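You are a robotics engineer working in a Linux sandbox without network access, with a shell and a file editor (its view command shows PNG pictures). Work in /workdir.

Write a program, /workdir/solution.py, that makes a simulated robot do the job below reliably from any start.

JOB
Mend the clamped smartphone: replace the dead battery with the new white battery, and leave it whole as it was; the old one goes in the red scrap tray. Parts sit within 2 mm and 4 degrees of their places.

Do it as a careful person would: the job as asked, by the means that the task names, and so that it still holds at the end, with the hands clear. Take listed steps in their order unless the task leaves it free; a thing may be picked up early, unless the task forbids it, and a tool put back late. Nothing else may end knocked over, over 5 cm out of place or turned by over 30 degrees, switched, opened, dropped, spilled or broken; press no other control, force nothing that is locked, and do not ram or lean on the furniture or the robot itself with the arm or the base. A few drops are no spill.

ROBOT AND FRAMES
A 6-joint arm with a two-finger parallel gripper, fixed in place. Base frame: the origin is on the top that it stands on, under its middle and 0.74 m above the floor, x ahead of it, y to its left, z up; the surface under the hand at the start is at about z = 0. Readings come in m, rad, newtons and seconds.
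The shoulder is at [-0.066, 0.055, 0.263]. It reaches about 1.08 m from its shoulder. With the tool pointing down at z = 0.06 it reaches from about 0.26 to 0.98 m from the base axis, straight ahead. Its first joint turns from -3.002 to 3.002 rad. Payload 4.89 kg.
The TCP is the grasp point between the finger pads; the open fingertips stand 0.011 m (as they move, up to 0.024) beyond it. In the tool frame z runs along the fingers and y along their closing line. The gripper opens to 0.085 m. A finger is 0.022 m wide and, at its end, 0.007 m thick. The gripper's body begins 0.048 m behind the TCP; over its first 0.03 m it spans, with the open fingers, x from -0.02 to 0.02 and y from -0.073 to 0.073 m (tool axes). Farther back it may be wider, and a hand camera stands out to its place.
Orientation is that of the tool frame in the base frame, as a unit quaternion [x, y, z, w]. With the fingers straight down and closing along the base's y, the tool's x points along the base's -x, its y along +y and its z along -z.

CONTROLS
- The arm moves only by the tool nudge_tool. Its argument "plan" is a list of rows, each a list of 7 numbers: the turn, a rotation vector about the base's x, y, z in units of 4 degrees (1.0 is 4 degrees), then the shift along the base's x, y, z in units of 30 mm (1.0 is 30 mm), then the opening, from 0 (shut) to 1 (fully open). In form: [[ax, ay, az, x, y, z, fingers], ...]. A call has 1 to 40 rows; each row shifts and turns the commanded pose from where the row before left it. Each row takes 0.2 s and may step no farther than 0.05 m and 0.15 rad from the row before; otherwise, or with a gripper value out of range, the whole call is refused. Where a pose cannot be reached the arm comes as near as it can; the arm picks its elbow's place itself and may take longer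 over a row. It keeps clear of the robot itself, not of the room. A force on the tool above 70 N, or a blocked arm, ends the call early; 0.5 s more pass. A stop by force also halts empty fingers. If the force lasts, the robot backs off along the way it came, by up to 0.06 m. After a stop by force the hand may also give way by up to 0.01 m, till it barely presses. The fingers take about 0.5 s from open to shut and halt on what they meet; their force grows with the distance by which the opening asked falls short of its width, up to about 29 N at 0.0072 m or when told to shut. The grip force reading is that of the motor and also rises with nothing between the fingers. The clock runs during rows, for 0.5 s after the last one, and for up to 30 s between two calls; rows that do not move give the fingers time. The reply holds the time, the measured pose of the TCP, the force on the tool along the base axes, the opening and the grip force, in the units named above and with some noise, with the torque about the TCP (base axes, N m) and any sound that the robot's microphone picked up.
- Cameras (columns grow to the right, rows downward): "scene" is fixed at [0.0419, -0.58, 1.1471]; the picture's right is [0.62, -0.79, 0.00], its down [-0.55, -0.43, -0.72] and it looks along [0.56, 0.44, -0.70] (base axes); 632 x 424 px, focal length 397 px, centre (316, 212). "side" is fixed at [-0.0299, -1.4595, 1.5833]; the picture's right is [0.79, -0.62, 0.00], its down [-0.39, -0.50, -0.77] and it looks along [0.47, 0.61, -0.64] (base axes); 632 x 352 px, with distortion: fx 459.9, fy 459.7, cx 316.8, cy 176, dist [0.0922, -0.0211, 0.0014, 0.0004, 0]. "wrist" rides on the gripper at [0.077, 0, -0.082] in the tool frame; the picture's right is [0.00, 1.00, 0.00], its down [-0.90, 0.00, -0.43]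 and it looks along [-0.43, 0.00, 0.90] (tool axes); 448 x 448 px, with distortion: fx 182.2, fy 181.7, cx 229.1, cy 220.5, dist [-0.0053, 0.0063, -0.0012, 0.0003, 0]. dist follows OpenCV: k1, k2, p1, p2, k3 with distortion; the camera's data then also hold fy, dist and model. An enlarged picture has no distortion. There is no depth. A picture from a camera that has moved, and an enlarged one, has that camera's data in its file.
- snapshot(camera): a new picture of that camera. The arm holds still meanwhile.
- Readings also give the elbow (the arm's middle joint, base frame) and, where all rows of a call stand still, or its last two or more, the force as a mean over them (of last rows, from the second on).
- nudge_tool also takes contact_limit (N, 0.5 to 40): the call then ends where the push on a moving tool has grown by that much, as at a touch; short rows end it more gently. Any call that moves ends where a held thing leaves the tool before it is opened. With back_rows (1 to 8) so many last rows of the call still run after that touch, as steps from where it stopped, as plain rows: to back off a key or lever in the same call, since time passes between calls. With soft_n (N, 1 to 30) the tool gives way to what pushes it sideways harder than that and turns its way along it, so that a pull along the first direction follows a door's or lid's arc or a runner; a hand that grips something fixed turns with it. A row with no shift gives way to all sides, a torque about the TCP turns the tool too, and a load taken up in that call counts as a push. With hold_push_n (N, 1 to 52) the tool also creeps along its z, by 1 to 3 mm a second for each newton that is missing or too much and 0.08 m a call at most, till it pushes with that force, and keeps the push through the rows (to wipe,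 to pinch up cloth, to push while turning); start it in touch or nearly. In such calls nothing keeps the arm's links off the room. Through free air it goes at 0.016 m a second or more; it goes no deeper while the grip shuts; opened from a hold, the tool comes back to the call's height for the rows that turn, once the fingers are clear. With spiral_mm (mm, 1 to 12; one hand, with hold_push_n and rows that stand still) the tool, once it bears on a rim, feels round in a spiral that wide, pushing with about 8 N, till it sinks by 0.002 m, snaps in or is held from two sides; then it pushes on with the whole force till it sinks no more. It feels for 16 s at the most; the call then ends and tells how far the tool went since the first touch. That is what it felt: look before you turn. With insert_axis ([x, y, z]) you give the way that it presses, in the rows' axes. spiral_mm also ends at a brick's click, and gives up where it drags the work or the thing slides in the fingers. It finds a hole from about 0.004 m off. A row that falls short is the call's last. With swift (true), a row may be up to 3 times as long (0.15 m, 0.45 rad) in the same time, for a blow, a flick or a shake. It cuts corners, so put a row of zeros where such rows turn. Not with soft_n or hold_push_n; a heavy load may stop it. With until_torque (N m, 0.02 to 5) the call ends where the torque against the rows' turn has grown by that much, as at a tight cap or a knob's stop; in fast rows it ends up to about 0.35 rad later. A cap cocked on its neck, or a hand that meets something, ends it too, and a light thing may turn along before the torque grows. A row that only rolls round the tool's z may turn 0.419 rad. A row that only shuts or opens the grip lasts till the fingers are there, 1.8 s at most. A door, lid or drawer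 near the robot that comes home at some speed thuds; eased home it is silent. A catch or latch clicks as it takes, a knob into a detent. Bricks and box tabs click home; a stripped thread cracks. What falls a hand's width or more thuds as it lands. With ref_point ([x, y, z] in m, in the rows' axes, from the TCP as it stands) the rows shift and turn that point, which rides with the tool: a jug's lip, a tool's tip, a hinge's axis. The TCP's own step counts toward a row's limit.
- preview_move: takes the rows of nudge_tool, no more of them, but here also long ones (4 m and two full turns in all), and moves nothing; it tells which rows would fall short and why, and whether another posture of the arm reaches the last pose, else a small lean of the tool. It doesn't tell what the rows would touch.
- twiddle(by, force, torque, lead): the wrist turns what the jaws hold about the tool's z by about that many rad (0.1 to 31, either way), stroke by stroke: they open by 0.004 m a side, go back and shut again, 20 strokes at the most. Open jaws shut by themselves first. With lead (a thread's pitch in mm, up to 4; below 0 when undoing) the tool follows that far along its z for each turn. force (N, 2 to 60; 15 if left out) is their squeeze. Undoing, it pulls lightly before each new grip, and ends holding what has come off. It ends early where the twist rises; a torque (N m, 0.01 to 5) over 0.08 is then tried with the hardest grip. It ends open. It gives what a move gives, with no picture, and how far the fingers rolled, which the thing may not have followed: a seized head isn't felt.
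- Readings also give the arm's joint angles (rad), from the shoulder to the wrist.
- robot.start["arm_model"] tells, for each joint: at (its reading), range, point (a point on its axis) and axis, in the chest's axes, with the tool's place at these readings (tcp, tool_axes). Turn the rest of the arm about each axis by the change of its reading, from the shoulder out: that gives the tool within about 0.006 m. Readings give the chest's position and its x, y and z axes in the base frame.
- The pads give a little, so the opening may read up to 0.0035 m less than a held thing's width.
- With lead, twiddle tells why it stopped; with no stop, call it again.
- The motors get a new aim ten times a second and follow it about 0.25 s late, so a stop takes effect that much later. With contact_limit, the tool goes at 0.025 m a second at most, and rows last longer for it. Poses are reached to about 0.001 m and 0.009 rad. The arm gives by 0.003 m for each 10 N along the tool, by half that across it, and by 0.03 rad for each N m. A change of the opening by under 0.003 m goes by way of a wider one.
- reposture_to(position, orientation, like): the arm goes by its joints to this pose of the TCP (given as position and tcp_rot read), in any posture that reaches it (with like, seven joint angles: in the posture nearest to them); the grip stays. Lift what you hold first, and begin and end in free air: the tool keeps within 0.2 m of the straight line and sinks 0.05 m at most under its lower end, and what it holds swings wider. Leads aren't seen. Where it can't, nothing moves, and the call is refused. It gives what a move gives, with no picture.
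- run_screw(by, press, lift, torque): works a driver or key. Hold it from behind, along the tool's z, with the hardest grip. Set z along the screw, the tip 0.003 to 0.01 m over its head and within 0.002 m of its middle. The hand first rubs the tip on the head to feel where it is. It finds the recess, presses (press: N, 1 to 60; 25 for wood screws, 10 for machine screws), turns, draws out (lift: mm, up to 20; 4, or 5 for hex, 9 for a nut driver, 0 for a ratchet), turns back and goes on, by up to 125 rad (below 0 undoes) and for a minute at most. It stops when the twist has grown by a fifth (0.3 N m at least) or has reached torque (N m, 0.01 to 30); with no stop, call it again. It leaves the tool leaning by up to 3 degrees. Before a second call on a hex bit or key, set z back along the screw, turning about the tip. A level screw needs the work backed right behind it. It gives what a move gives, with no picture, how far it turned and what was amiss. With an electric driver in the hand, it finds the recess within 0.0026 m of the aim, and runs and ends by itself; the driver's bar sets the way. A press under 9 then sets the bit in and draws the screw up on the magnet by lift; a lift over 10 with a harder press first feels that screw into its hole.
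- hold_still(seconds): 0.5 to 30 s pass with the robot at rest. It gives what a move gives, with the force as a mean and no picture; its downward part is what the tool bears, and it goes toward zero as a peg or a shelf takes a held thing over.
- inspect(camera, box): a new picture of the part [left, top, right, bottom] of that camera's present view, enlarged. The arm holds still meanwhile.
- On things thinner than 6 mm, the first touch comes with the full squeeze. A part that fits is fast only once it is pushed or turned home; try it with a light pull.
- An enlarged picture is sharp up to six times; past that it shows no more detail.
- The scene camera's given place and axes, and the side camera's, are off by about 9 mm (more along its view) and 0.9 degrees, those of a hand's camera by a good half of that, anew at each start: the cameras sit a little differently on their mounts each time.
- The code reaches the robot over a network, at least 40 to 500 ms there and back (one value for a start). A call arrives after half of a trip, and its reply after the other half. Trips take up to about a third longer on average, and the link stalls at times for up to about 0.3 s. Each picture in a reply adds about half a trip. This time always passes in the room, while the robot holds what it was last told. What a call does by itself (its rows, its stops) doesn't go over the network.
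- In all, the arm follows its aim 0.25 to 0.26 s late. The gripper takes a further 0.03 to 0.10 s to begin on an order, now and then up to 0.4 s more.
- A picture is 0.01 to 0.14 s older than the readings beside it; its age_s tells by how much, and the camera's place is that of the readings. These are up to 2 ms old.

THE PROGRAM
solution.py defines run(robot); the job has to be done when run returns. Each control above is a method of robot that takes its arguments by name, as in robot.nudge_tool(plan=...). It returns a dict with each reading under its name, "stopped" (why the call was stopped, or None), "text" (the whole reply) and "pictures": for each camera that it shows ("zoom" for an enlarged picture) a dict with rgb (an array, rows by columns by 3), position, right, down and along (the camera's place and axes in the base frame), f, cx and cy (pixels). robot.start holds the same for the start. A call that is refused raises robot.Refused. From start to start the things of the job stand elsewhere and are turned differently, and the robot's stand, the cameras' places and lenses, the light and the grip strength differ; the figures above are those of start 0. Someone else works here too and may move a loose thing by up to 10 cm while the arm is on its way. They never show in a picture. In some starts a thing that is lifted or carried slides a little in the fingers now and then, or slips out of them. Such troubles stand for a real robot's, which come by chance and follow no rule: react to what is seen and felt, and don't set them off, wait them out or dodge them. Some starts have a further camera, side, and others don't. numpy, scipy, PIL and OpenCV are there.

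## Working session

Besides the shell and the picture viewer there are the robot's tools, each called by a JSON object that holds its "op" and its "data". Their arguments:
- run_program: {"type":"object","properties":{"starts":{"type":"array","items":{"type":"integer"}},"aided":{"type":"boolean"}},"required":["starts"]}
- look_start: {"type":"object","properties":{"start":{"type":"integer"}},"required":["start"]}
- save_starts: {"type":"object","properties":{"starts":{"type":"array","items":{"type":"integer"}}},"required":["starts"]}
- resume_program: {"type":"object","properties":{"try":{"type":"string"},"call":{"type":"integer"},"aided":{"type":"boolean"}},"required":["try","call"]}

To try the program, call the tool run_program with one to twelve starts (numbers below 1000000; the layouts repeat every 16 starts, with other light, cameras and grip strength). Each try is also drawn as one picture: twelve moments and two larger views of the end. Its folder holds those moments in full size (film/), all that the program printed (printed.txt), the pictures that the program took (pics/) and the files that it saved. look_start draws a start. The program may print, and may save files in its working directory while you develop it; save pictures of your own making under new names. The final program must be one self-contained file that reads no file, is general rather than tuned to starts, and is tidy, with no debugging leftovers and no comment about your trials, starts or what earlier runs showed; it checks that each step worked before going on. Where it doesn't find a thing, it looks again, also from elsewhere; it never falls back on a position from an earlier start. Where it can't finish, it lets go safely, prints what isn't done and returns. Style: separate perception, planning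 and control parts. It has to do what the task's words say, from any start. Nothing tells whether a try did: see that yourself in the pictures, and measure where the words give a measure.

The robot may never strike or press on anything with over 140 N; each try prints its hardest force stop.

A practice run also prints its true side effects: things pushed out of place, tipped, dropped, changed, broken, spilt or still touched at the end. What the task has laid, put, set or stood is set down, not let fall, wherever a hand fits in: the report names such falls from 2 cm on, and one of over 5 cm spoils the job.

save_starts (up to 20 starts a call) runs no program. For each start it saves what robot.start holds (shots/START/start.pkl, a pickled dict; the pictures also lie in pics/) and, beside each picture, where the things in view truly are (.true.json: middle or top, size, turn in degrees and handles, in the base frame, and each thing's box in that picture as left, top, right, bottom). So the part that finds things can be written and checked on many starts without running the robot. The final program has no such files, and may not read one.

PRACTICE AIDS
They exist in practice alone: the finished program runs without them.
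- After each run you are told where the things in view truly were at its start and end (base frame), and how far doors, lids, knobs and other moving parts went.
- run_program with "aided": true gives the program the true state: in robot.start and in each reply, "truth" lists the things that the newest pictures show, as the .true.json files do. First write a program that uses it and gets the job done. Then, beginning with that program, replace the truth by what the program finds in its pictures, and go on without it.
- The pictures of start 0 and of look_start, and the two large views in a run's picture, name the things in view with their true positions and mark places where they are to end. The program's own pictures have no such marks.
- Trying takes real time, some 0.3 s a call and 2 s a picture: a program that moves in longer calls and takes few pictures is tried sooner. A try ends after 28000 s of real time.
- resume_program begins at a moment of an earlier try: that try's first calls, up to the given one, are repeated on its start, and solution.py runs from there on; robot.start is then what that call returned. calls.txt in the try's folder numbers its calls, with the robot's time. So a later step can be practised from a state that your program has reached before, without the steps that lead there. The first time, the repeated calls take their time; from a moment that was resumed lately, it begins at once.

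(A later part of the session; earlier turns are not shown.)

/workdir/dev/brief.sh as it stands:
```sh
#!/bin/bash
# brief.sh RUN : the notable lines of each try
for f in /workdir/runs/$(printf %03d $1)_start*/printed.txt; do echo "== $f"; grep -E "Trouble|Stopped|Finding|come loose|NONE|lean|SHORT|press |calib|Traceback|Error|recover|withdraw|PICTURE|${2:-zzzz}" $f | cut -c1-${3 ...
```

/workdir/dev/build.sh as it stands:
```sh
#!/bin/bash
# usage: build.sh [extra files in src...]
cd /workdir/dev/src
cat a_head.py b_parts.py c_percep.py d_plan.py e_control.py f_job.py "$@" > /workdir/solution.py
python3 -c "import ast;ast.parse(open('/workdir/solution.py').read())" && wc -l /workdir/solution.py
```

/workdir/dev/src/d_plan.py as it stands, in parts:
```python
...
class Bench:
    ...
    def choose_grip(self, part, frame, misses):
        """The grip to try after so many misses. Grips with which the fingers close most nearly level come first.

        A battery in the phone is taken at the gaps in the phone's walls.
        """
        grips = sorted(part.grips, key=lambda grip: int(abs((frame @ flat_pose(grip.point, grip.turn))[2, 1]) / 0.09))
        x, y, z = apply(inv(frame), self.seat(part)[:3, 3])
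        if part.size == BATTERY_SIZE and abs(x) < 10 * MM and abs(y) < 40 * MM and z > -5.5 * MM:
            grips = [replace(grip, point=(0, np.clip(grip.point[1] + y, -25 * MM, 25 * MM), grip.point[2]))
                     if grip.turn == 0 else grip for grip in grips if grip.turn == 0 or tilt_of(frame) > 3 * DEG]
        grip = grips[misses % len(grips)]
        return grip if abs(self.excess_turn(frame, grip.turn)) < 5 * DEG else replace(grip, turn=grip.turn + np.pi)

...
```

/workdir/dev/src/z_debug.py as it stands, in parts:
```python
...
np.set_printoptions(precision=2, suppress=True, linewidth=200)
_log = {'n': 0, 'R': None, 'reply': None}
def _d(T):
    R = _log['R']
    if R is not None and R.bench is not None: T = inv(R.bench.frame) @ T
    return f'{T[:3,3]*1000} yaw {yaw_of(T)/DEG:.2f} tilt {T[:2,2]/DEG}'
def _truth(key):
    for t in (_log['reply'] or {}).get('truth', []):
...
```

```bash
cd /workdir; sed -n 66,200p runs/031_start2/printed.txt | grep -v "scrap tray\|spots\|recover\|locate\|pick " | cut -c1-185; echo; grep -n -B6 -A8 "slipped" runs/031_start5/printed.txt | cut -c1-185; echo;  grep -n -B6 -A12 "no longer" runs/031_start13/printed.txt | cut -c1-185
```

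```text
  scrap  t=152.9 call=117 cpu=6
      [157.1] [221.68  31.25  63.9 ] yaw 8.14 tilt [-0.11  0.4 ] F [0.  0.5 0.6] T [0.05, 0.0, 0.02] o 0.0462  stopped in row 14: the held thing left the tool; the command 
Trouble with the dead battery: it slipped out of the fingers.
    fingers 65 -> 65.3 ff 0.0 F [-0.06  0.16 -0.03] z 63.8
    search v27 dead battery n3 r0.02: q 0.49 [220.5   28.2   11.83] yaw 149.32 tilt [10.24 -1.15]
    sight dead battery: NONE
    search v28 dead battery n4 r0.14: q 0.89 [224.    37.42  14.04] yaw -3.22 tilt [18.74 -0.84]
    sight dead battery: v29 q 0.94 [223.92  37.92  13.14] yaw -3.79 tilt [19.37 -1.1 ] TRUE [0.578, 0.324, 0.013] -4.0 tilt 21
    grip [ 0.  0. -4.] 0 misses 0
    sight dead battery: v30 q 0.98 [221.22  36.34  15.1 ] yaw 2.09 tilt [21.92  0.87] TRUE [0.574, 0.323, 0.013] 2.0 tilt 23
      [191.5] [228.2   36.73  32.7 ] yaw 2.26 tilt [22.06  0.88] F [ 0.3 -1.1  3.8] T [-0.02, -0.08, -0.03] o 0.0702  stopped in row 14: the force on the tool changed by as much  
    feel short 3.2 lateral [-0.11  0.28] F [ 0.3 -1.1  3.8]
Trouble with the dead battery: the fingers met something on the way down.
    fingers 75 -> 79.5 ff 0.9 F [ 0.04 -0.27  3.26] z 32.6
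    search v33 dead battery n3 r0.02: q 0.97 [216.45  33.52  15.84] yaw 11.98 tilt [24.02  5.11]
    sight dead battery: v34 q 0.97 [216.45  33.52  15.84] yaw 11.98 tilt [24.02  5.11] TRUE [0.568, 0.319, 0.014] 12.0 tilt 26
    grip [ 0.  0. -4.] 0 misses 1
    sight dead battery: v35 q 0.99 [216.41  33.27  16.56] yaw 11.96 tilt [24.56  5.13] TRUE [0.568, 0.319, 0.014] 12.0 tilt 26
      [220.3] [225.19  35.04  36.2 ] yaw 11.77 tilt [24.48  5.11] F [0.3 0.4 1.7] T [0.04, 0.0, 0.02] o 0.0665  stopped in row 11: the force on the tool changed by as much  
    feel short 5.8 lateral [0.06 0.54] F [0.3 0.4 1.7]
Trouble with the dead battery: the fingers met something on the way down.
    fingers 72 -> 71.7 ff 0.1 F [-0.03  0.18  0.06] z 36.2
    sight dead battery: v37 q 0.97 [216.57  33.31  15.91] yaw 11.98 tilt [24.24  5.24] TRUE [0.568, 0.319, 0.014] 12.0 tilt 26
    grip [ 0. 15. -4.] 0 misses 2
    sight dead battery: v38 q 0.98 [216.62  33.42  16.59] yaw 12.02 tilt [24.56  5.24] TRUE [0.568, 0.319, 0.014] 12.0 tilt 26
      [249.5] [223.33  50.14  36.2 ] yaw 12.19 tilt [24.45  5.36] F [0.1 0.6 0.4] T [0.02, -0.04, 0.03] o 0.0663  stopped in row 11: the force on the tool changed by as much  
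    feel short 6.3 lateral [ 0.05 -0.43] F [0.1 0.6 0.4]
Trouble with the dead battery: the fingers met something on the way down.
    fingers 71 -> 71.4 ff 0.1 F [ 0.35  0.03 -0.06] z 36.2
    sight dead battery: v40 q 0.98 [216.35  33.38  16.23] yaw 12.06 tilt [24.41  5.2 ] TRUE [0.568, 0.319, 0.014] 12.0 tilt 26
    grip [  0. -15.  -4.] 0 misses 3
    sight dead battery: v41 q 0.99 [216.29  33.45  16.31] yaw 11.98 tilt [24.55  5.23] TRUE [0.568, 0.319, 0.014] 12.0 tilt 26
      [276.0] [229.46  21.43  36.1 ] yaw 12.03 tilt [24.54  5.25] F [-0.8  0.1  1.9] T [0.0, -0.03, 0.01] o 0.0666  stopped in row 11: the force on the tool changed by as much  
    feel short 6.6 lateral [-0.5  -0.67] F [-0.8  0.1  1.9]
Trouble with the dead battery: the fingers met something on the way down.
    fingers 72 -> 72.6 ff 0.0 F [-0.15  0.05  0.05] z 36.1
    sight dead battery: v43 q 0.98 [216.5   33.48  16.2 ] yaw 12.00 tilt [24.32  5.22] TRUE [0.568, 0.319, 0.014] 12.0 tilt 26
    grip [ 0. 25. -4.] 0 misses 4
    sight dead battery: v44 q 0.98 [216.35  33.59  16.46] yaw 11.99 tilt [24.79  5.07] TRUE [0.568, 0.319, 0.014] 12.0 tilt 26
      [305.2] [220.05  59.45  36.3 ] yaw 12.19 tilt [24.69  5.15] F [-0.4  0.1  1.1] T [0.02, -0.02, 0.0] o 0.0666  stopped in row 10: the force on the tool changed by as much  
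    feel short 5.9 lateral [0.4  0.67] F [-0.4  0.1  1.1]
Trouble with the dead battery: the fingers met something on the way down.
    fingers 72 -> 72.3 ff 0.1 F [-0.08  0.02  0.14] z 36.3
    sight dead battery: v46 q 0.98 [216.45  33.4   16.15] yaw 12.01 tilt [24.38  5.25] TRUE [0.568, 0.319, 0.014] 12.0 tilt 26
    grip [  0. -25.  -4.] 0 misses 5
    sight dead battery: v47 q 0.99 [216.31  33.34  16.37] yaw 11.95 tilt [24.54  5.21] TRUE [0.568, 0.319, 0.014] 12.0 tilt 26
      [333.3] [230.64  11.23  36.2 ] yaw 12.36 tilt [24.46  5.24] F [0.3 0.8 0.6] T [-0.01, 0.0, 0.01] o 0.0667  stopped in row 11: the force on the tool changed by as much  
    feel short 6.2 lateral [-0.39  0.2 ] F [0.3 0.8 0.6]
Trouble with the dead battery: the fingers met something on the way down.
    fingers 72 -> 72.3 ff 0.1 F [0.05 0.06 0.12] z 36.2
    sight dead battery: v49 q 0.98 [216.55  33.36  16.32] yaw 12.08 tilt [24.47  5.21] TRUE [0.568, 0.319, 0.014] 12.0 tilt 26
    grip [-3.  0. -4.] -90 misses 6
    sight dead battery: v50 q 0.95 [216.91  33.42  16.51] yaw 12.04 tilt [24.66  5.3 ] TRUE [0.568, 0.319, 0.014] 12.0 tilt 26
    feel short 0.1 lateral [0.09 0.43] F [-0.03 -0.14 -0.38]
    fingers 62 -> 70.9 ff 18.7 F [0.09 0.19 0.19] z 29.8
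    sight dead battery: v51 q 0.95 [215.95  32.71  57.48] yaw 11.88 tilt [24.09  4.81] TRUE [0.568, 0.319, 0.055] 12.0 tilt 25
    held [-3.04  0.07  0.35] [  8.31  -8.05 -90.  ] ff 19.3
  park  t=377.0 call=294 cpu=12
    unreachable ['[  -5.78 -160.28   59.1 ] yaw -90.27 til']
    unreachable ['[141.18 -46.86  65.05] yaw -84.31 tilt [', '[  -5.78 -160.28   59.1 ] yaw -90.27 til']
    unreachable ['[177.41 -29.9   65.05] yaw -84.31 tilt [', '[  -5.78 -160.28   59.1 ] yaw -90.27 til']
    unreachable ['[231.75  -4.47  65.05] yaw -84.31 tilt [', '[  -5.78 -160.28   59.1 ] yaw -90.27 til']
    sight dead battery: v52 q 0.95 [215.97  32.67  57.46] yaw 11.88 tilt [24.07  4.81] TRUE [0.568, 0.319, 0.055] 12.0 tilt 25
    held [-3.06  0.11  0.36] [  8.3   -8.03 -90.  ] ff 19.3
    sight dead battery: v53 q 0.95 [  73.33 -167.86   48.92] yaw -0.13 tilt [0.09 0.32] TRUE [0.428, 0.118, 0.046] 0.0 tilt 0
    held [-3.15  0.1   0.42] [  8.31  -8.04 -89.98] ff 18.2
      [391.1] [  65.8  -168.17   19.3 ] yaw -90.37 tilt [-10.5   -0.18] F [-0.5  0.8 -0.5] T [0.0, 0.0, 0.03] o 0.0709  stopped in row 27: the force on the tool changed by as much  
    feel short 6.1 lateral [-0.8   0.03] F [-0.5  0.8 -0.5]
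    fingers 81 -> 81.8 ff 0.0 F [-0.08 -0.04 -0.09] z 19.4
    sight dead battery: v55 q 0.98 [  71.18 -167.93    4.18] yaw -0.00 tilt [ 0.12 -0.52] 
    grip [ 0.  0. -4.] 0 misses 0
    sight dead battery: v56 q 0.98 [  71.16 -167.76    4.78] yaw -0.10 tilt [-0.22  0.06] TRUE [0.426, 0.118, 0.003] 0.0 tilt 0
    feel short 0.4 lateral [0.13 0.16] F [ 0.14  0.17 -0.07]
    fingers 46 -> 55.3 ff 18.9 F [ 0.08 -0.1   0.27] z 21.1
    sight dead battery: v57 q 1.00 [  71.62 -167.6    47.24] yaw -0.10 tilt [-0.18 -0.16] TRUE [0.426, 0.118, 0.045] 0.0 tilt 0
    held [ 0.03 -0.04  0.29] [ 0.12  0.17 -0.12] ff 18.9
  scrap  t=432.7 call=333 cpu=13
    sight dead battery: v58 q 1.00 [307.25  47.1   45.31] yaw 12.26 tilt [-0.38  0.08] TRUE [0.66, 0.333, 0.043] 12.0 tilt 0
    held [ 0.06 -0.09  0.32] [ 0.3   0.24 -0.11] ff 18.7
      [447.1] [307.53  48.84  25.1 ] yaw 12.20 tilt [-0.06 -0.25] F [ 0.4  0.1 -0.2] T [0.0, 0.01, -0.02] o 0.0553  stopped in row 31: the force on the tool changed by as much  
    feel short 5.0 lateral [-0.4  -0.13] F [ 0.4  0.1 -0.2]
    fingers 65 -> 65.6 ff 0.1 F [ 0.05  0.13 -0.3 ] z 25.0
    sight dead battery: v61 q 0.98 [307.54  48.8    8.28] yaw 12.23 tilt [-0.79 -0.53] TRUE [0.66, 0.335, 0.007] 12.0 tilt 0

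81-    sight dead battery: v27 q 0.96 [  0.13 -10.86  30.34] yaw 0.03 tilt [ 0.04 -0.44] TRUE [0.175, -0.254, 0.028] -90.0 tilt 0
82-    feel short -0.2 lateral [0.01 1.01] F [ 0.23 -0.16  0.05]
83-    fingers 46 -> 55.2 ff 27.8 F [ 0.17 -0.37  1.52] z 46.8
84-      [165.9] [ 0.32 -8.27 62.6 ] yaw 0.18 tilt [-0.24  5.72] F [ 0.02  0.18 -0.23] T [0.0, 0.0, -0.01] o 0.0463 ['pop']  
85-    search v28 dead battery n3 r0.02: q 0.92 [ -0.21 -10.76  31.6 ] yaw 0.33 tilt [ 0.5  -0.43]
86-    sight dead battery: v29 q 0.92 [ -0.21 -10.76  31.6 ] yaw 0.33 tilt [ 0.5  -0.43] TRUE [0.175, -0.254, 0.029] -90.0 tilt 0
87:Trouble with the dead battery: it slipped out of the fingers.
88-  recover  t=165.9 call=147 cpu=8
89-    fingers 65 -> 65.3 ff 0.1 F [-0.01  0.02  0.08] z 62.5
90-  locate scrap tray t=170.6 call=149 cpu=8
91-    sight scrap tray: v30 q 1.00 [306.43   4.1   23.5 ] yaw -178.36 tilt [0. 0.] TRUE [0.184, -0.56, 0.012] -88.0 tilt 0
92-  locate dead battery t=174.6 call=153 cpu=8
93-    sight dead battery: v31 q 0.99 [ -0.28 -10.97  31.73] yaw 0.21 tilt [ 0.29 -0.52] 
94-  pick dead battery t=178.1 call=156 cpu=8
95-    grip [ 0.    0.05 -4.  ] 0 misses 1

103-    sight camera cover plate: v38 q 0.95 [-117.62   36.49    1.31] yaw -0.01 tilt [-0.14  0.1 ] TRUE [0.287, 0.216, 0.004] 0.0 tilt 0
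104-  pick camera cover plate t=218.8 call=185 cpu=9
105-    grip [-18.   2.   1.] 0 misses 0
106-    spots [array([ -20., -143.]), array([  52., -147.]), array([ 124., -130.])]
107-    search v39 camera cover plate n3 r0.02: q 0.00 [-103.61   54.48    9.32] yaw -0.01 tilt [-0.14  0.1 ]
108-    sight camera cover plate: NONE
109:Trouble with the camera cover plate: it is no longer where it was.
110-  recover  t=229.8 call=197 cpu=10
111-    fingers 35 -> 35.7 ff 0.0 F [-0.11  0.02  0.04] z 38.6
112-  locate camera cover plate t=234.1 call=199 cpu=10
113-    search v40 camera cover plate n3 r0.02: q 0.00 [-97.62  26.48   9.38] yaw 95.99 tilt [-0.14  0.1 ]
114-    sight camera cover plate: NONE
115-    search v41 camera cover plate n4 r0.14: q 0.99 [-114.86  115.82    1.11] yaw 1.58 tilt [-0.2   0.23]
116-    sight camera cover plate: v42 q 0.99 [-114.62  116.09    1.47] yaw 1.58 tilt [-0.03 -0.07] TRUE [0.289, 0.296, 0.004] 2.0 tilt 0
117-  pick camera cover plate t=243.3 call=209 cpu=12
118-    grip [-18.   2.   1.] 0 misses 1
119-    spots [array([-115.,   36.]), array([   2., -143.]), array([  74., -143.])]
120-    sight camera cover plate: v43 q 1.00 [-114.81  116.4     1.4 ] yaw 1.58 tilt [ 0.02 -0.01] TRUE [0.289, 0.296, 0.004] 2.0 tilt 0
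121-    feel short 0.0 lateral [ 0.44 -0.5 ] F [ 0.4  -0.2  -0.15]
```

```bash
cd /workdir; python3 - <<'EOF'
def sub(path, old, new):
    s=open(path).read()
    assert s.count(old)==1, (path, old, s.count(old))
    open(path,'w').write(s.replace(old,new))
sub('dev/src/d_plan.py','grip.turn))[2, 1]) / 0.09))','grip.turn))[2, 0]) / 0.09))')
sub('dev/src/z_debug.py',"_log = {'n': 0, 'R': None, 'reply': None}\n","""_log = {'n': 0, 'R': None, 'reply': None}
import builtins as _b
def print(*a):
    with open('log.txt', 'a') as f: _b.print(*a, file=f)
    if str(a[0]).startswith(('Stopped', 'Finding', 'A part')): _b.print(*a)
""")
EOF
sed -i 's/printed.txt/log.txt/' dev/brief.sh
cat > dev/tr.sh <<'EOF'
#!/bin/bash
# tr.sh RUN : troubles of each try, compact
for f in /workdir/runs/$(printf %03d $1)_start*/; do echo "== $(basename $f) $(grep -c '^Done' $f/log.txt) done"; grep -E "^Trouble|^Stopped|^Finding|come loose|grip .* -?(90|180|270) |passed its limit" $f/log.txt | sed 's/Trouble with the //' | cut -c1-110 | uniq -c; grep -E "Traceback|Error" $f/printed.txt; done
EOF
chmod +x dev/tr.sh; dev/build.sh z_debug.py
```

```text
1260 /workdir/solution.py
```

{"op": "run_program", "data": {"starts": [16,17,18,19,20,21,22,23,24,25,26,27], "aided": true}}

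```text
start 16: the program ran to its end; ended at 358 s after 288 calls; force stops 0; side effects: none; picture: runs/032_start16/film.png
truly, at the start (base frame, m): white battery middle [0.557, 0.326, 0.017], turned -16.0 degrees; camera cover plate middle [0.404, 0.328, 0.032], turned 0.0 degrees; green back cover middle [0.404, 0.28, 0.036], turned 0.0 degrees; red scrap tray top [0.73, 0.222, 0.003], turned -32.0 degrees; red scrap tray middle [0.73, 0.222, 0.012], turned -32.0 degrees; battery rest middle [0.555, 0.32, 0.007], turned -16.0 degrees
truly, at the end (base frame, m): white battery middle [0.404, 0.275, 0.028], turned 0.0 degrees; camera cover plate middle [0.404, 0.328, 0.032], turned 0.0 degrees; green back cover middle [0.404, 0.28, 0.036], turned 0.0 degrees; dead battery middle [0.73, 0.222, 0.007], turned -32.0 degrees; red scrap tray top [0.73, 0.222, 0.003], turned -32.0 degrees; battery rest middle [0.555, 0.32, 0.007], turned -16.0 degrees; red scrap tray middle [0.73, 0.222, 0.012], turned -32.0 degrees; leaflet middle [0.304, 0.515, 0.133], turned 8.0 degrees

start 17: the program ran to its end; ended at 426 s after 317 calls; force stops 0; side effects: none; picture: runs/032_start17/film.png
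truly, at the start (base frame, m): white battery middle [0.555, 0.198, 0.017], turned 34.0 degrees; camera cover plate middle [0.404, 0.228, 0.032], turned 0.0 degrees; green back cover middle [0.404, 0.18, 0.036], turned 0.0 degrees; red scrap tray top [0.703, 0.288, 0.003], turned -2.0 degrees; battery rest middle [0.559, 0.193, 0.007], turned 34.0 degrees; red scrap tray middle [0.703, 0.288, 0.012], turned -2.0 degrees
truly, at the end (base frame, m): white battery middle [0.404, 0.175, 0.028], turned 0.0 degrees; camera cover plate middle [0.404, 0.228, 0.032], turned 0.0 degrees; green back cover middle [0.404, 0.18, 0.036], turned 0.0 degrees; dead battery middle [0.701, 0.289, 0.007], turned -2.0 degrees; red scrap tray top [0.703, 0.288, 0.003], turned -2.0 degrees; battery rest middle [0.559, 0.193, 0.007], turned 34.0 degrees; red scrap tray middle [0.703, 0.288, 0.012], turned -2.0 degrees; leaflet middle [0.337, 0.415, 0.133], turned 10.0 degrees

start 18: the program ran to its end; ended at 346 s after 283 calls; force stops 0; side effects: none; picture: runs/032_start18/film.png
truly, at the start (base frame, m): white battery middle [0.525, 0.295, 0.017], turned -3.0 degrees; camera cover plate middle [0.354, 0.328, 0.032], turned 0.0 degrees; green back cover middle [0.354, 0.28, 0.036], turned 0.0 degrees; red scrap tray top [0.673, 0.334, 0.003], turned 12.0 degrees; battery rest middle [0.524, 0.289, 0.007], turned -3.0 degrees; leaflet middle [0.258, 0.53, 0.133], turned -7.0 degrees; red scrap tray middle [0.673, 0.334, 0.012], turned 12.0 degrees
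truly, at the end (base frame, m): white battery middle [0.354, 0.275, 0.028], turned 0.0 degrees; camera cover plate middle [0.354, 0.328, 0.032], turned 0.0 degrees; green back cover middle [0.354, 0.28, 0.036], turned 0.0 degrees; dead battery middle [0.673, 0.335, 0.007], turned 12.0 degrees; red scrap tray top [0.673, 0.334, 0.003], turned 12.0 degrees; battery rest middle [0.524, 0.289, 0.007], turned -3.0 degrees; red scrap tray middle [0.673, 0.334, 0.012], turned 12.0 degrees; leaflet middle [0.258, 0.53, 0.133], turned -7.0 degrees

start 19: the program ran to its end; ended at 311 s after 280 calls; force stops 0; side effects: none; picture: runs/032_start19/film.png
truly, at the start (base frame, m): white battery middle [0.476, 0.334, 0.017], turned -4.0 degrees; camera cover plate middle [0.354, 0.328, 0.032], turned 0.0 degrees; green back cover middle [0.354, 0.28, 0.036], turned 0.0 degrees; red scrap tray top [0.625, 0.219, 0.003], turned 2.0 degrees; battery rest middle [0.476, 0.328, 0.007], turned -4.0 degrees; leaflet middle [0.428, 0.526, 0.133], turned -3.0 degrees; red scrap tray middle [0.625, 0.219, 0.012], turned 2.0 degrees; steel tweezers middle [0.774, 0.555, 0.002], turned 20.0 degrees
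truly, at the end (base frame, m): white battery middle [0.354, 0.275, 0.028], turned 0.0 degrees; camera cover plate middle [0.354, 0.328, 0.032], turned 0.0 degrees; green back cover middle [0.354, 0.28, 0.036], turned 0.0 degrees; dead battery middle [0.623, 0.22, 0.007], turned 2.0 degrees; red scrap tray top [0.625, 0.219, 0.003], turned 2.0 degrees; battery rest middle [0.476, 0.328, 0.007], turned -4.0 degrees; red scrap tray middle [0.625, 0.219, 0.012], turned 2.0 degrees; leaflet middle [0.428, 0.526, 0.133], turned -3.0 degrees

start 20: the program ran to its end; ended at 467 s after 345 calls; force stops 0; side effects: none; picture: runs/032_start20/film.png
truly, at the start (base frame, m): white battery middle [0.466, 0.296, 0.017], turned 13.0 degrees; camera cover plate middle [0.303, 0.328, 0.032], turned 0.0 degrees; green back cover middle [0.303, 0.28, 0.036], turned 0.0 degrees; red scrap tray top [0.619, 0.227, 0.003], turned 15.0 degrees; red scrap tray middle [0.619, 0.227, 0.012], turned 15.0 degrees; battery rest middle [0.468, 0.29, 0.007], turned 13.0 degrees
truly, at the end (base frame, m): white battery middle [0.303, 0.275, 0.028], turned 0.0 degrees; camera cover plate middle [0.303, 0.328, 0.032], turned 0.0 degrees; green back cover middle [0.303, 0.28, 0.036], turned 0.0 degrees; dead battery middle [0.619, 0.226, 0.007], turned 15.0 degrees; red scrap tray top [0.619, 0.227, 0.003], turned 15.0 degrees; battery rest middle [0.468, 0.29, 0.007], turned 13.0 degrees; red scrap tray middle [0.619, 0.227, 0.012], turned 15.0 degrees; leaflet middle [0.238, 0.519, 0.133], turned 11.0 degrees

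start 21: the program ran to its end; ended at 358 s after 328 calls; force stops 0; side effects: none; picture: runs/032_start21/film.png
truly, at the start (base frame, m): white battery middle [0.198, -0.42, 0.017], turned -75.0 degrees; camera cover plate middle [0.228, -0.254, 0.032], turned -90.0 degrees; green back cover middle [0.18, -0.254, 0.036], turned -90.0 degrees; red scrap tray top [0.184, -0.56, 0.003], turned -88.0 degrees; red scrap tray middle [0.184, -0.56, 0.012], turned -88.0 degrees; battery rest middle [0.192, -0.422, 0.007], turned -75.0 degrees
truly, at the end (base frame, m): white battery middle [0.175, -0.254, 0.028], turned -90.0 degrees; camera cover plate middle [0.228, -0.254, 0.032], turned -90.0 degrees; green back cover middle [0.18, -0.254, 0.036], turned -90.0 degrees; dead battery middle [0.184, -0.56, 0.007], turned -88.0 degrees; red scrap tray top [0.184, -0.56, 0.003], turned -88.0 degrees; battery rest middle [0.192, -0.422, 0.007], turned -75.0 degrees; red scrap tray middle [0.184, -0.56, 0.012], turned -88.0 degrees; leaflet middle [0.417, -0.296, 0.133], turned -95.0 degrees

start 22: the program ran to its end; ended at 464 s after 344 calls; force stops 0; side effects: none; picture: runs/032_start22/film.png
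truly, at the start (base frame, m): white battery middle [0.45, 0.186, 0.017], turned 0.0 degrees; camera cover plate middle [0.304, 0.228, 0.032], turned 0.0 degrees; green back cover middle [0.304, 0.18, 0.036], turned 0.0 degrees; red scrap tray top [0.632, 0.19, 0.003], turned 12.0 degrees
truly, at the end (base frame, m): white battery middle [0.304, 0.175, 0.028], turned 0.0 degrees; camera cover plate middle [0.304, 0.228, 0.032], turned 0.0 degrees; green back cover middle [0.304, 0.18, 0.036], turned 0.0 degrees; dead battery middle [0.632, 0.19, 0.007], turned 13.0 degrees; red scrap tray top [0.632, 0.19, 0.003], turned 12.0 degrees; battery rest middle [0.45, 0.18, 0.007], turned 0.0 degrees; red scrap tray middle [0.632, 0.19, 0.012], turned 12.0 degrees; leaflet middle [0.242, 0.416, 0.133], turned 7.0 degrees

start 23: the program ran to its end; ended at 530 s after 399 calls; force stops 0; side effects: none; picture: runs/032_start23/film.png
truly, at the start (base frame, m): white battery middle [0.411, 0.277, 0.017], turned -14.0 degrees; camera cover plate middle [0.254, 0.328, 0.032], turned 0.0 degrees; green back cover middle [0.254, 0.28, 0.036], turned 0.0 degrees; red scrap tray top [0.56, 0.203, 0.003], turned -20.0 degrees; leaflet middle [0.313, 0.531, 0.133], turned -10.0 degrees; battery rest middle [0.41, 0.271, 0.007], turned -14.0 degrees; red scrap tray middle [0.56, 0.203, 0.012], turned -20.0 degrees
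truly, at the end (base frame, m): white battery middle [0.254, 0.275, 0.028], turned 0.0 degrees; camera cover plate middle [0.254, 0.328, 0.032], turned 1.0 degrees; green back cover middle [0.254, 0.28, 0.036], turned 0.0 degrees; dead battery middle [0.56, 0.203, 0.007], turned -20.0 degrees; red scrap tray top [0.56, 0.203, 0.003], turned -20.0 degrees; battery rest middle [0.41, 0.271, 0.007], turned -14.0 degrees; red scrap tray middle [0.56, 0.203, 0.012], turned -20.0 degrees; leaflet middle [0.313, 0.531, 0.133], turned -10.0 degrees
A part under the camera cover plate has come loose.

start 24: the program ran to its end; ended at 426 s after 303 calls; force stops 0; side effects: none; picture: runs/032_start24/film.png
truly, at the start (base frame, m): white battery middle [0.278, -0.358, 0.017], turned -64.0 degrees; camera cover plate middle [0.328, -0.204, 0.032], turned -90.0 degrees; green back cover middle [0.28, -0.204, 0.036], turned -90.0 degrees; red scrap tray top [0.239, -0.523, 0.003], turned -79.0 degrees; battery rest middle [0.272, -0.361, 0.007], turned -64.0 degrees; leaflet middle [0.486, -0.295, 0.133], turned -93.0 degrees; red scrap tray middle [0.239, -0.523, 0.012], turned -79.0 degrees; steel tweezers middle [0.555, -0.624, 0.002], turned -70.0 degrees
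truly, at the end (base frame, m): white battery middle [0.275, -0.204, 0.028], turned -90.0 degrees; camera cover plate middle [0.328, -0.204, 0.032], turned -90.0 degrees; green back cover middle [0.28, -0.204, 0.036], turned -90.0 degrees; dead battery middle [0.24, -0.524, 0.007], turned -79.0 degrees; red scrap tray top [0.239, -0.523, 0.003], turned -79.0 degrees; battery rest middle [0.272, -0.361, 0.007], turned -64.0 degrees; leaflet middle [0.487, -0.295, 0.133], turned -92.0 degrees; red scrap tray middle [0.239, -0.523, 0.012], turned -79.0 degrees

start 25: the program ran to its end; ended at 434 s after 301 calls; force stops 0; side effects: none; picture: runs/032_start25/film.png
truly, at the start (base frame, m): white battery middle [0.403, 0.305, 0.017], turned -32.0 degrees; camera cover plate middle [0.254, 0.328, 0.032], turned 0.0 degrees; green back cover middle [0.254, 0.28, 0.036], turned 0.0 degrees; red scrap tray top [0.591, 0.336, 0.003], turned -26.0 degrees; red scrap tray middle [0.591, 0.336, 0.012], turned -26.0 degrees; battery rest middle [0.4, 0.299, 0.007], turned -32.0 degrees
truly, at the end (base frame, m): white battery middle [0.254, 0.275, 0.028], turned 0.0 degrees; camera cover plate middle [0.254, 0.328, 0.032], turned 0.0 degrees; green back cover middle [0.254, 0.28, 0.036], turned 0.0 degrees; dead battery middle [0.592, 0.335, 0.007], turned -26.0 degrees; red scrap tray top [0.591, 0.336, 0.003], turned -26.0 degrees; battery rest middle [0.4, 0.3, 0.007], turned -32.0 degrees; red scrap tray middle [0.591, 0.336, 0.012], turned -26.0 degrees; leaflet middle [0.181, 0.533, 0.133], turned 12.0 degrees

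start 26: the program ran to its end; ended at 298 s after 271 calls; force stops 0; side effects: none; picture: runs/032_start26/film.png
truly, at the start (base frame, m): white battery middle [0.439, 0.265, 0.017], turned -32.0 degrees; camera cover plate middle [0.304, 0.328, 0.032], turned 0.0 degrees; green back cover middle [0.304, 0.28, 0.036], turned 0.0 degrees; red scrap tray top [0.628, 0.327, 0.003], turned -30.0 degrees; leaflet middle [0.264, 0.508, 0.133], turned 10.0 degrees; battery rest middle [0.436, 0.259, 0.007], turned -32.0 degrees; red scrap tray middle [0.628, 0.327, 0.012], turned -30.0 degrees
truly, at the end (base frame, m): white battery middle [0.304, 0.275, 0.028], turned 0.0 degrees; camera cover plate middle [0.304, 0.328, 0.032], turned 0.0 degrees; green back cover middle [0.304, 0.28, 0.036], turned 0.0 degrees; dead battery middle [0.629, 0.328, 0.007], turned -30.0 degrees; red scrap tray top [0.628, 0.327, 0.003], turned -30.0 degrees; battery rest middle [0.436, 0.259, 0.007], turned -32.0 degrees; red scrap tray middle [0.628, 0.327, 0.012], turned -30.0 degrees; leaflet middle [0.264, 0.508, 0.133], turned 10.0 degrees

start 27: the program ran to its end; ended at 388 s after 297 calls; force stops 0; side effects: none; picture: runs/032_start27/film.png
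truly, at the start (base frame, m): white battery middle [0.556, 0.263, 0.017], turned -7.0 degrees; camera cover plate middle [0.404, 0.278, 0.032], turned 0.0 degrees; green back cover middle [0.404, 0.23, 0.036], turned 0.0 degrees; red scrap tray top [0.723, 0.231, 0.003], turned -7.0 degrees; leaflet middle [0.459, 0.497, 0.133], turned -4.0 degrees; battery rest middle [0.556, 0.257, 0.007], turned -7.0 degrees
truly, at the end (base frame, m): white battery middle [0.404, 0.225, 0.028], turned 0.0 degrees; camera cover plate middle [0.404, 0.278, 0.032], turned 0.0 degrees; green back cover middle [0.404, 0.23, 0.036], turned 0.0 degrees; dead battery middle [0.723, 0.232, 0.007], turned -7.0 degrees; red scrap tray top [0.723, 0.231, 0.003], turned -7.0 degrees; battery rest middle [0.556, 0.257, 0.007], turned -7.0 degrees; red scrap tray middle [0.723, 0.231, 0.012], turned -7.0 degrees; leaflet middle [0.459, 0.497, 0.133], turned -4.0 degrees
```

```bash
cd /workdir; dev/tr.sh 32; grep -n -B32 -A3 "come loose" runs/032_start23/log.txt | cut -c1-190
```

```text
== 032_start16 7 done
== 032_start17 7 done
== 032_start18 7 done
== 032_start19 7 done
== 032_start20 7 done
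      1 camera cover plate: it slipped out of the fingers.
      1 camera cover plate: it is no longer where it was.
      1 camera cover plate: it slipped out of the fingers.
      1     grip [-18.   2.   1.] -90 misses 2
== 032_start21 7 done
== 032_start22 7 done
      1 camera cover plate: it slipped out of the fingers.
      2 camera cover plate: the fingers met something on the way down.
      1     grip [-18.   2.   1.] -90 misses 2
== 032_start23 9 done
      1 new battery: it slipped out of the fingers.
      1 A part under the camera cover plate has come loose.
== 032_start24 7 done
== 032_start25 7 done
      1 dead battery: it slipped out of the fingers.
== 032_start26 7 done
== 032_start27 7 done
      1 camera cover plate: it is no longer where it was.
101-      [249.3] [  0.2  -11.51  54.3 ] yaw -0.01 tilt [-0.24 -0.08] F [-1.7 -1.3  9.8] T [-0.1, 0.11, 0.02] o 0.0037 ['snap'] stopped in row 16: the force on the tool changed by as much  
102-    feel short 5.2 lateral [ 0.61 -0.2 ] F [-1.7 -1.3  9.8]
103-      [250.3] [  0.1  -11.61  54.7 ] yaw -0.01 tilt [-0.24 -0.08] F [0.2 1.1 0.8] T [0.0, 0.01, 0.02] o 0.0037  stopped in row 1: the held thing left the tool; the commande 
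104-Trouble with the new battery: it slipped out of the fingers.
105-  recover  t=250.3 call=184 cpu=8
106-    fingers 9 -> 9.1 ff 0.1 F [0.02 0.   0.72] z 54.5
107-  locate new battery t=253.9 call=186 cpu=8
108-    sight new battery: v38 q 0.96 [  0.09 -10.52  29.34] yaw -0.00 tilt [-0.18 -0.57] TRUE [0.254, 0.275, 0.028] 0.0 tilt 0
109-Done: fit the new battery.
110-  locate camera cover plate t=257.1 call=190 cpu=9
111-    sight camera cover plate: v39 q 0.95 [-115.69   56.88    1.5 ] yaw 0.01 tilt [-0.07  0.1 ] TRUE [0.139, 0.337, 0.003] 0.0 tilt 0
112-  pick camera cover plate t=260.0 call=193 cpu=9
113-    grip [-18.   2.   1.] 0 misses 0
114-    spots [array([-200.,   79.]), array([ 216., -189.]), array([304.,  67.])]
115-    sight camera cover plate: v40 q 1.00 [-115.33   57.08    1.41] yaw 0.03 tilt [-0.02 -0.03] TRUE [0.139, 0.337, 0.003] 0.0 tilt 0
116-    feel short 0.4 lateral [-0.33 -0.85] F [-0.02 -0.09 -0.05]
117-    fingers 6 -> 15.1 ff 32.0 F [ 0.02 -0.18  0.08] z 27.3
118-    sight camera cover plate: v41 q 0.96 [-115.49   57.28   43.27] yaw 0.07 tilt [-0.09 -0.64] TRUE [0.138, 0.337, 0.045] 0.0 tilt 0
119-    held [0.16 0.74 0.53] [-0.93  0.34 -0.42] ff 32.1
120-  seat  t=286.3 call=212 cpu=9
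121-    sight camera cover plate: v42 q 1.00 [ 1.55 47.46 42.04] yaw -0.04 tilt [-0.16  0.97] TRUE [0.256, 0.327, 0.044] 0.0 tilt 1
122-    held [0.23 0.62 0.46] [-0.28  0.36 -0.29] ff 32.0
123-    sight camera cover plate: v43 q 1.00 [ 0.2  47.88 34.77] yaw -0.83 tilt [-0.75  0.11] TRUE [0.254, 0.328, 0.037] 0.0 tilt 0
124-    held [0.61 0.34 0.96] [-0.52  1.48  0.5 ] ff 32.5
125-      [296.8] [-17.39  50.72  57.  ] yaw 0.72 tilt [1.38 0.25] F [-0.1 -0.1  1.6] T [0.01, -0.05, 0.0] o 0.0151  stopped in row 7: the force on the tool changed by as much a 
126-    feel short 3.5 lateral [-0.35  0.09] F [-0.1 -0.1  1.6]
127-    sight camera cover plate: v44 q 1.00 [ 0.01 48.4  31.1 ] yaw 1.07 tilt [1.   0.13] TRUE [0.254, 0.328, 0.033] 1.0 tilt 1
128-    held [0.19 0.59 0.49] [-0.29  0.39 -0.4 ] ff 31.8
129-      [300.3] [-17.39  50.42  56.9 ] yaw 0.55 tilt [1.46 0.01] F [ 0.1   0.1  -0.26] T [0.02, 0.01, 0.0] o 0.0248 ['pop']  
130-    fingers 25 -> 24.8 ff 0.1 F [ 0.1   0.1  -0.26] z 56.9
131-  locate camera cover plate t=302.4 call=224 cpu=9
132-    sight camera cover plate: v45 q 0.94 [ 0.17 48.46 30.15] yaw 0.38 tilt [-0.35 -2.13] TRUE [0.254, 0.328, 0.032] 1.0 tilt 0
133:A part under the camera cover plate has come loose.
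134-  locate camera cover plate t=305.4 call=228 cpu=9
135-    sight camera cover plate: v46 q 0.94 [ 0.17 48.42 29.97] yaw 0.49 tilt [-0.4  -2.16] TRUE [0.254, 0.328, 0.032] 1.0 tilt 0
136-  pick camera cover plate t=307.8 call=231 cpu=10
```

```bash
cd /workdir; grep -h -o "\['[^]]*'\]" runs/0[23]*/log.txt runs/0[123]*/printed.txt | grep -v "wrist\|scene\|zoom" | sort | uniq -c | sort -rn | head; grep -h "PICTURE" runs/03*/log.txt runs/03*/printed.txt | head -3; sed -n 216,226p runs/032_start23/calls.txt; echo; for f in runs/032*/log.txt runs/03[01]*/printed.txt; do awk '/  press /{p=1;n=0;name=$2" "$3} p&&/feel short/{n++} p&&/locate|Trouble/{print name, n; p=0}' $f; done | sort | uniq -c
```

```text
    208 ['snap']
    174 ['pop']
     20 ['  2?', '  2?', '  2?', '  2?', '  2?']
      4 ['heard: pop']
      2 ['stopped', 'text', 'taken', 'truth', 'pictures']
      2 ['stopped in row 8: touch']
      2 [' 22b', ' 13b', '  4b', ' ok ', ' ok ']
      1 ['stopped', 'text', '4.51 times; it has an f, cx and cy of its own', 'truth', 'pictures']
      1 ['stopped', 'text', '4.24 times; it has an f, cx and cy of its own', 'truth', 'pictures']
      1 ['stopped in row 9: touch']
216 291.4 s nudge_tool
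217 291.7 s inspect
218 293.3 s nudge_tool
219 294.6 s nudge_tool
220 296.8 s nudge_tool
221 297.1 s inspect
222 298.7 s nudge_tool
223 300.3 s nudge_tool
224 302.4 s nudge_tool
225 303.6 s nudge_tool
226 303.9 s preview_move

      6 back cover 1
     13 camera cover 1
     21 new battery 1
```

```bash
cd /workdir; cat > dev/src/x3.py <<'EOF'


def run(robot):
    print(robot.start['text'][-300:])
    def show(tag, r):
        print(tag, r['time_s'], r['position'], 'F', r['force'], r['opening'], re.findall(r'heard.*', r['text']), (r['stopped'] or '')[:50],
              [(t['centre'], t.get('tilt')) for t in r.get('truth', []) if 'plate' in t['name'] and 'centre' in t])
    o = 25/85
    show('open', robot.nudge_tool(plan=[[0,0,0,0,0,0,o]]*3))
    show('close', robot.nudge_tool(plan=[[0,0,0,0,0,0,6/85]]*3))
    for k in range(2):
        show('up', robot.nudge_tool(plan=[[0,0,0,0,0,2/30,6/85]]*3))
        show('down, up', robot.nudge_tool(plan=[[0,0,0,0,0,-1/30,6/85]]*8+[[0,0,0,0,0,0,6/85]]*5+[[0,0,0,0,0,1/30,6/85]]*8+[[0,0,0,0,0,0,6/85]]*3))
        show('down', robot.nudge_tool(plan=[[0,0,0,0,0,-1/30,6/85]]*8+[[0,0,0,0,0,0,6/85]]*3))
EOF
dev/build.sh x3.py
```

```text
1217 /workdir/solution.py
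```

{"op": "resume_program", "data": {"try": "032_start23", "call": 222, "aided": true}}

```text
start 23: the program ran to its end; ended at 319 s after 8 calls; force stops 0; side effects: none; picture: runs/033_start23/film.png
truly, at the start (base frame, m): white battery middle [0.411, 0.277, 0.017], turned -14.0 degrees; camera cover plate middle [0.254, 0.328, 0.032], turned 0.0 degrees; green back cover middle [0.254, 0.28, 0.036], turned 0.0 degrees; red scrap tray top [0.56, 0.203, 0.003], turned -20.0 degrees; leaflet middle [0.313, 0.531, 0.133], turned -10.0 degrees; battery rest middle [0.41, 0.271, 0.007], turned -14.0 degrees; red scrap tray middle [0.56, 0.203, 0.012], turned -20.0 degrees
truly, at the end (base frame, m): white battery middle [0.254, 0.275, 0.028], turned 0.0 degrees; camera cover plate middle [0.138, 0.337, 0.003], turned 0.0 degrees; green back cover middle [0.373, 0.118, 0.011], turned 0.0 degrees; dead battery middle [0.56, 0.202, 0.007], turned -20.0 degrees; red scrap tray top [0.56, 0.203, 0.003], turned -20.0 degrees; battery rest middle [0.41, 0.271, 0.007], turned -14.0 degrees; leaflet middle [0.313, 0.531, 0.133], turned -10.0 degrees; red scrap tray middle [0.56, 0.203, 0.012], turned -20.0 degrees
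.0, 0.02]
opening: 0.0058
finger_force: 0.1
joint angles: [0.71, 0.229, 0.0, 2.498, 2.702, 1.564, -0.869]
elbow: [0.1268, 0.0684, 0.6763]
joints allow a turn about the tool's z of: [3.84, -2.094]
chest position: [0.0001, 0.0001, 0.2629]
chest axes: [[1.0, 0.0, 0.0], [0.0, 1.0, 0.0], [0.0, 0.0, 1.0]]
open 297.3 [0.2358, 0.3306, 0.0741] F [0.1, 0.0, -0.5] 0.0257 []  [([0.138, 0.337, 0.003], 0)]
close 298.8 [0.2359, 0.3307, 0.0741] F [0.5, 0.1, 0.7] 0.0052 []  [([0.138, 0.337, 0.003], 0)]
up 300.2 [0.2362, 0.3311, 0.0796] F [-0.9, -0.2, -0.5] 0.0052 []  [([0.138, 0.337, 0.003], 0)]
down, up 305.8 [0.237, 0.331, 0.0795] F [-0.5, -0.4, 0.5] 0.0052 []  [([0.138, 0.337, 0.003], 0)]
down 308.8 [0.2356, 0.3311, 0.072] F [0.3, -0.2, 0.0] 0.0052 []  [([0.138, 0.337, 0.003], 0)]
up 310.1 [0.2362, 0.3302, 0.0773] F [0.1, -0.7, -0.6] 0.0052 []  [([0.138, 0.337, 0.003], 0)]
down, up 315.7 [0.2364, 0.3305, 0.0778] F [-0.8, -0.8, 0.5] 0.0052 []  [([0.138, 0.337, 0.003], 0)]
down 318.7 [0.2366, 0.3312, 0.07] F [0.0, 0.5, -0.3] 0.0052 []  [([0.138, 0.337, 0.003], 0)]
```

```bash
cd /workdir; grep -n -A8 "pick back cover" runs/032_start16/log.txt | head -12 | cut -c1-170; sed -n 36,56p runs/032_start16/calls.txt; cat > dev/src/x3.py <<'EOF'


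def run(robot):
    def show(tag, r):
        print(tag, r['time_s'], r['position'], 'F', r['force'], r['opening'], re.findall(r'heard.*', r['text']), (r['stopped'] or '')[:50],
              [(t['centre'], t.get('tilt')) for t in r.get('truth', []) if 'back cover' in t['name'] and 'centre' in t])
    show('start', robot.start)
    o = 22/85
    up = lambda n: [[0,0,0,0,0,1/30,o]]*n
    down = lambda n: [[0,0,0,0,0,-1/30,o]]*n
    rest = [[0,0,0,0,0,0,o]]*3
    show('close', robot.nudge_tool(plan=rest))
    show('up', robot.nudge_tool(plan=up(3)+rest))
    show('down, up', robot.nudge_tool(plan=down(4)+rest+up(4)+rest))
    show('down, up, down', robot.nudge_tool(plan=down(4)+rest+up(4)+rest+down(4)+rest))
    show('up, down', robot.nudge_tool(plan=up(4)+rest+down(4)+rest))
    show('up', robot.nudge_tool(plan=up(4)+rest))
    show('down,up quick', robot.nudge_tool(plan=down(4)+up(4)+rest))
EOF
dev/build.sh x3.py
```

```text
13:  pick back cover t=29.2 call=29 cpu=2
14-    grip [ 0.  -8.   3.5] 0 misses 0
15-    spots [array([-120.,   -1.]), array([ 117., -112.]), array([ 181., -143.])]
16-    sight back cover: v11 q 0.94 [ 0.12 -0.04 32.04] yaw 0.05 tilt [0.02 0.08] TRUE [0.404, 0.28, 0.036] 0.0 tilt 0
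17-    feel short 0.3 lateral [-0.71  0.6 ] F [0.14 0.07 0.18]
18-      [50.8] [-0.28 -7.33 59.1 ] yaw 0.03 tilt [-0.32  0.  ] F [ 0.2  -0.14  0.23] T [0.01, -0.02, 0.02] o 0.0309 ['pop']  
19-    fingers 22 -> 30.9 ff 29.0 F [ 0.2  -0.14  0.23] z 59.1
20-    sight back cover: v12 q 0.96 [ 0.39  0.35 47.6 ] yaw -0.00 tilt [-0.1   0.07] TRUE [0.405, 0.28, 0.052] 0.0 tilt 0
21-    held [0.09 0.59 0.69] [ 0.09 -0.18  0.12] ff 29.1
--
143:  pick back cover t=303.0 call=245 cpu=10
144-    grip [ 0.  -8.   3.5] 0 misses 0
36 33.2 s preview_move
37 33.4 s preview_move
38 33.6 s preview_move
39 35.9 s nudge_tool
40 38.0 s nudge_tool
41 38.2 s inspect
42 39.6 s nudge_tool
43 40.9 s nudge_tool
44 42.2 s nudge_tool
45 43.5 s nudge_tool
46 49.2 s nudge_tool
47 50.8 s nudge_tool
48 52.9 s nudge_tool
49 53.0 s inspect
50 53.4 s preview_move
51 56.1 s nudge_tool
52 56.3 s inspect
53 57.6 s nudge_tool
54 64.5 s nudge_tool
55 65.8 s nudge_tool
56 67.3 s nudge_tool
1221 /workdir/solution.py
```

{"op": "resume_program", "data": {"try": "032_start16", "call": 46, "aided": true}}

```text
start 16: the program ran to its end; ended at 69 s after 7 calls; force stops 0; side effects: mend back is still touched; picture: runs/034_start16/film.png
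truly, at the start (base frame, m): white battery middle [0.557, 0.326, 0.017], turned -16.0 degrees; camera cover plate middle [0.404, 0.328, 0.032], turned 0.0 degrees; green back cover middle [0.404, 0.28, 0.036], turned 0.0 degrees; red scrap tray top [0.73, 0.222, 0.003], turned -32.0 degrees; red scrap tray middle [0.73, 0.222, 0.012], turned -32.0 degrees; battery rest middle [0.555, 0.32, 0.007], turned -16.0 degrees
truly, at the end (base frame, m): white battery middle [0.557, 0.326, 0.017], turned -16.0 degrees; camera cover plate middle [0.404, 0.328, 0.032], turned 0.0 degrees; green back cover middle [0.404, 0.28, 0.036], turned 0.0 degrees; red scrap tray top [0.73, 0.222, 0.003], turned -32.0 degrees; battery rest middle [0.555, 0.32, 0.007], turned -16.0 degrees; leaflet middle [0.304, 0.515, 0.133], turned 8.0 degrees; red scrap tray middle [0.73, 0.222, 0.012], turned -32.0 degrees
start 48.6 [0.4034, 0.2722, 0.0588] F [0.8, -0.9, -0.2] 0.046 []  [([0.404, 0.28, 0.036], 0)]
close 50.1 [0.4035, 0.2722, 0.0591] F [-0.7, 0.3, 0.3] 0.0311 ['heard: pop']  [([0.404, 0.28, 0.036], 0)]
up 52.0 [0.4041, 0.2729, 0.0605] F [0.8, 0.1, -0.1] 0.0311 []  [([0.404, 0.28, 0.037], 0)]
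down, up 55.5 [0.4041, 0.2724, 0.0592] F [-0.1, 0.7, -3.2] 0.0311 ['heard: snap']  [([0.404, 0.28, 0.036], 0)]
down, up, down 60.4 [0.4042, 0.2724, 0.0592] F [-6.7, -1.2, 7.1] 0.0311 []  [([0.404, 0.28, 0.036], 0)]
up, down 63.9 [0.4041, 0.2724, 0.0592] F [0.0, -0.2, 2.3] 0.0311 []  [([0.404, 0.28, 0.036], 0)]
up 66.0 [0.4041, 0.2724, 0.0592] F [-0.4, 3.8, -0.3] 0.0311 []  [([0.404, 0.28, 0.036], 0)]
down,up quick 68.9 [0.4041, 0.2724, 0.0592] F [-0.4, 3.4, -5.8] 0.0311 []  [([0.404, 0.28, 0.036], 0)]
```

```bash
cd /workdir; python3 - <<'EOF'
s=open('dev/src/x3.py').read()
a=s.index("    show('up', robot")
s=s[:a]+'''    up = lambda n: [[0,0,0,0,0,2/30,o]]*n
    down = lambda n: [[0,0,0,0,0,-2/30,o]]*n
    show('up', robot.nudge_tool(plan=up(2)+rest))
    for k in range(2):
        show('down, up', robot.nudge_tool(plan=down(3)+rest+up(6)+rest+down(3)+rest))
    show('down, up, down', robot.nudge_tool(plan=down(3)+rest+up(6)+rest+down(6)+rest))
    show('up, down', robot.nudge_tool(plan=up(6)+rest+down(6)+rest))
'''
open('dev/src/x3.py','w').write(s)
EOF
dev/build.sh x3.py
```

```text
1222 /workdir/solution.py
```

{"op": "resume_program", "data": {"try": "032_start16", "call": 46, "aided": true}}

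```text
start 16: the program ran to its end; ended at 71 s after 6 calls; force stops 0; side effects: mend back is still touched; picture: runs/035_start16/film.png
truly, at the start (base frame, m): white battery middle [0.557, 0.326, 0.017], turned -16.0 degrees; camera cover plate middle [0.404, 0.328, 0.032], turned 0.0 degrees; green back cover middle [0.404, 0.28, 0.036], turned 0.0 degrees; red scrap tray top [0.73, 0.222, 0.003], turned -32.0 degrees; red scrap tray middle [0.73, 0.222, 0.012], turned -32.0 degrees; battery rest middle [0.555, 0.32, 0.007], turned -16.0 degrees
truly, at the end (base frame, m): white battery middle [0.557, 0.326, 0.017], turned -16.0 degrees; camera cover plate middle [0.404, 0.328, 0.032], turned 0.0 degrees; green back cover middle [0.404, 0.28, 0.036], turned 0.0 degrees; red scrap tray top [0.73, 0.222, 0.003], turned -32.0 degrees; battery rest middle [0.555, 0.32, 0.007], turned -16.0 degrees; leaflet middle [0.304, 0.515, 0.133], turned 8.0 degrees; red scrap tray middle [0.73, 0.222, 0.012], turned -32.0 degrees
start 48.6 [0.4034, 0.2722, 0.0588] F [0.8, -0.9, -0.2] 0.046 []  [([0.404, 0.28, 0.036], 0)]
close 50.1 [0.4035, 0.2722, 0.0591] F [-0.7, 0.3, 0.3] 0.0311 ['heard: pop']  [([0.404, 0.28, 0.036], 0)]
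up 51.8 [0.4035, 0.2725, 0.062] F [0.8, 0.4, -0.7] 0.0311 []  [([0.404, 0.28, 0.039], 0)]
down, up 56.7 [0.4039, 0.2721, 0.0624] F [0.4, -0.1, -0.8] 0.0311 []  [([0.404, 0.28, 0.039], 0)]
down, up 61.6 [0.4048, 0.2726, 0.0626] F [-1.6, -0.4, 0.2] 0.0311 []  [([0.405, 0.28, 0.039], 0)]
down, up, down 67.1 [0.4041, 0.2724, 0.0593] F [-2.0, -0.8, 12.6] 0.0311 ['heard: snap']  [([0.404, 0.28, 0.036], 0)]
up, down 71.4 [0.4042, 0.2724, 0.0593] F [-4.6, -3.3, 13.3] 0.0311 []  [([0.404, 0.28, 0.036], 0)]
```

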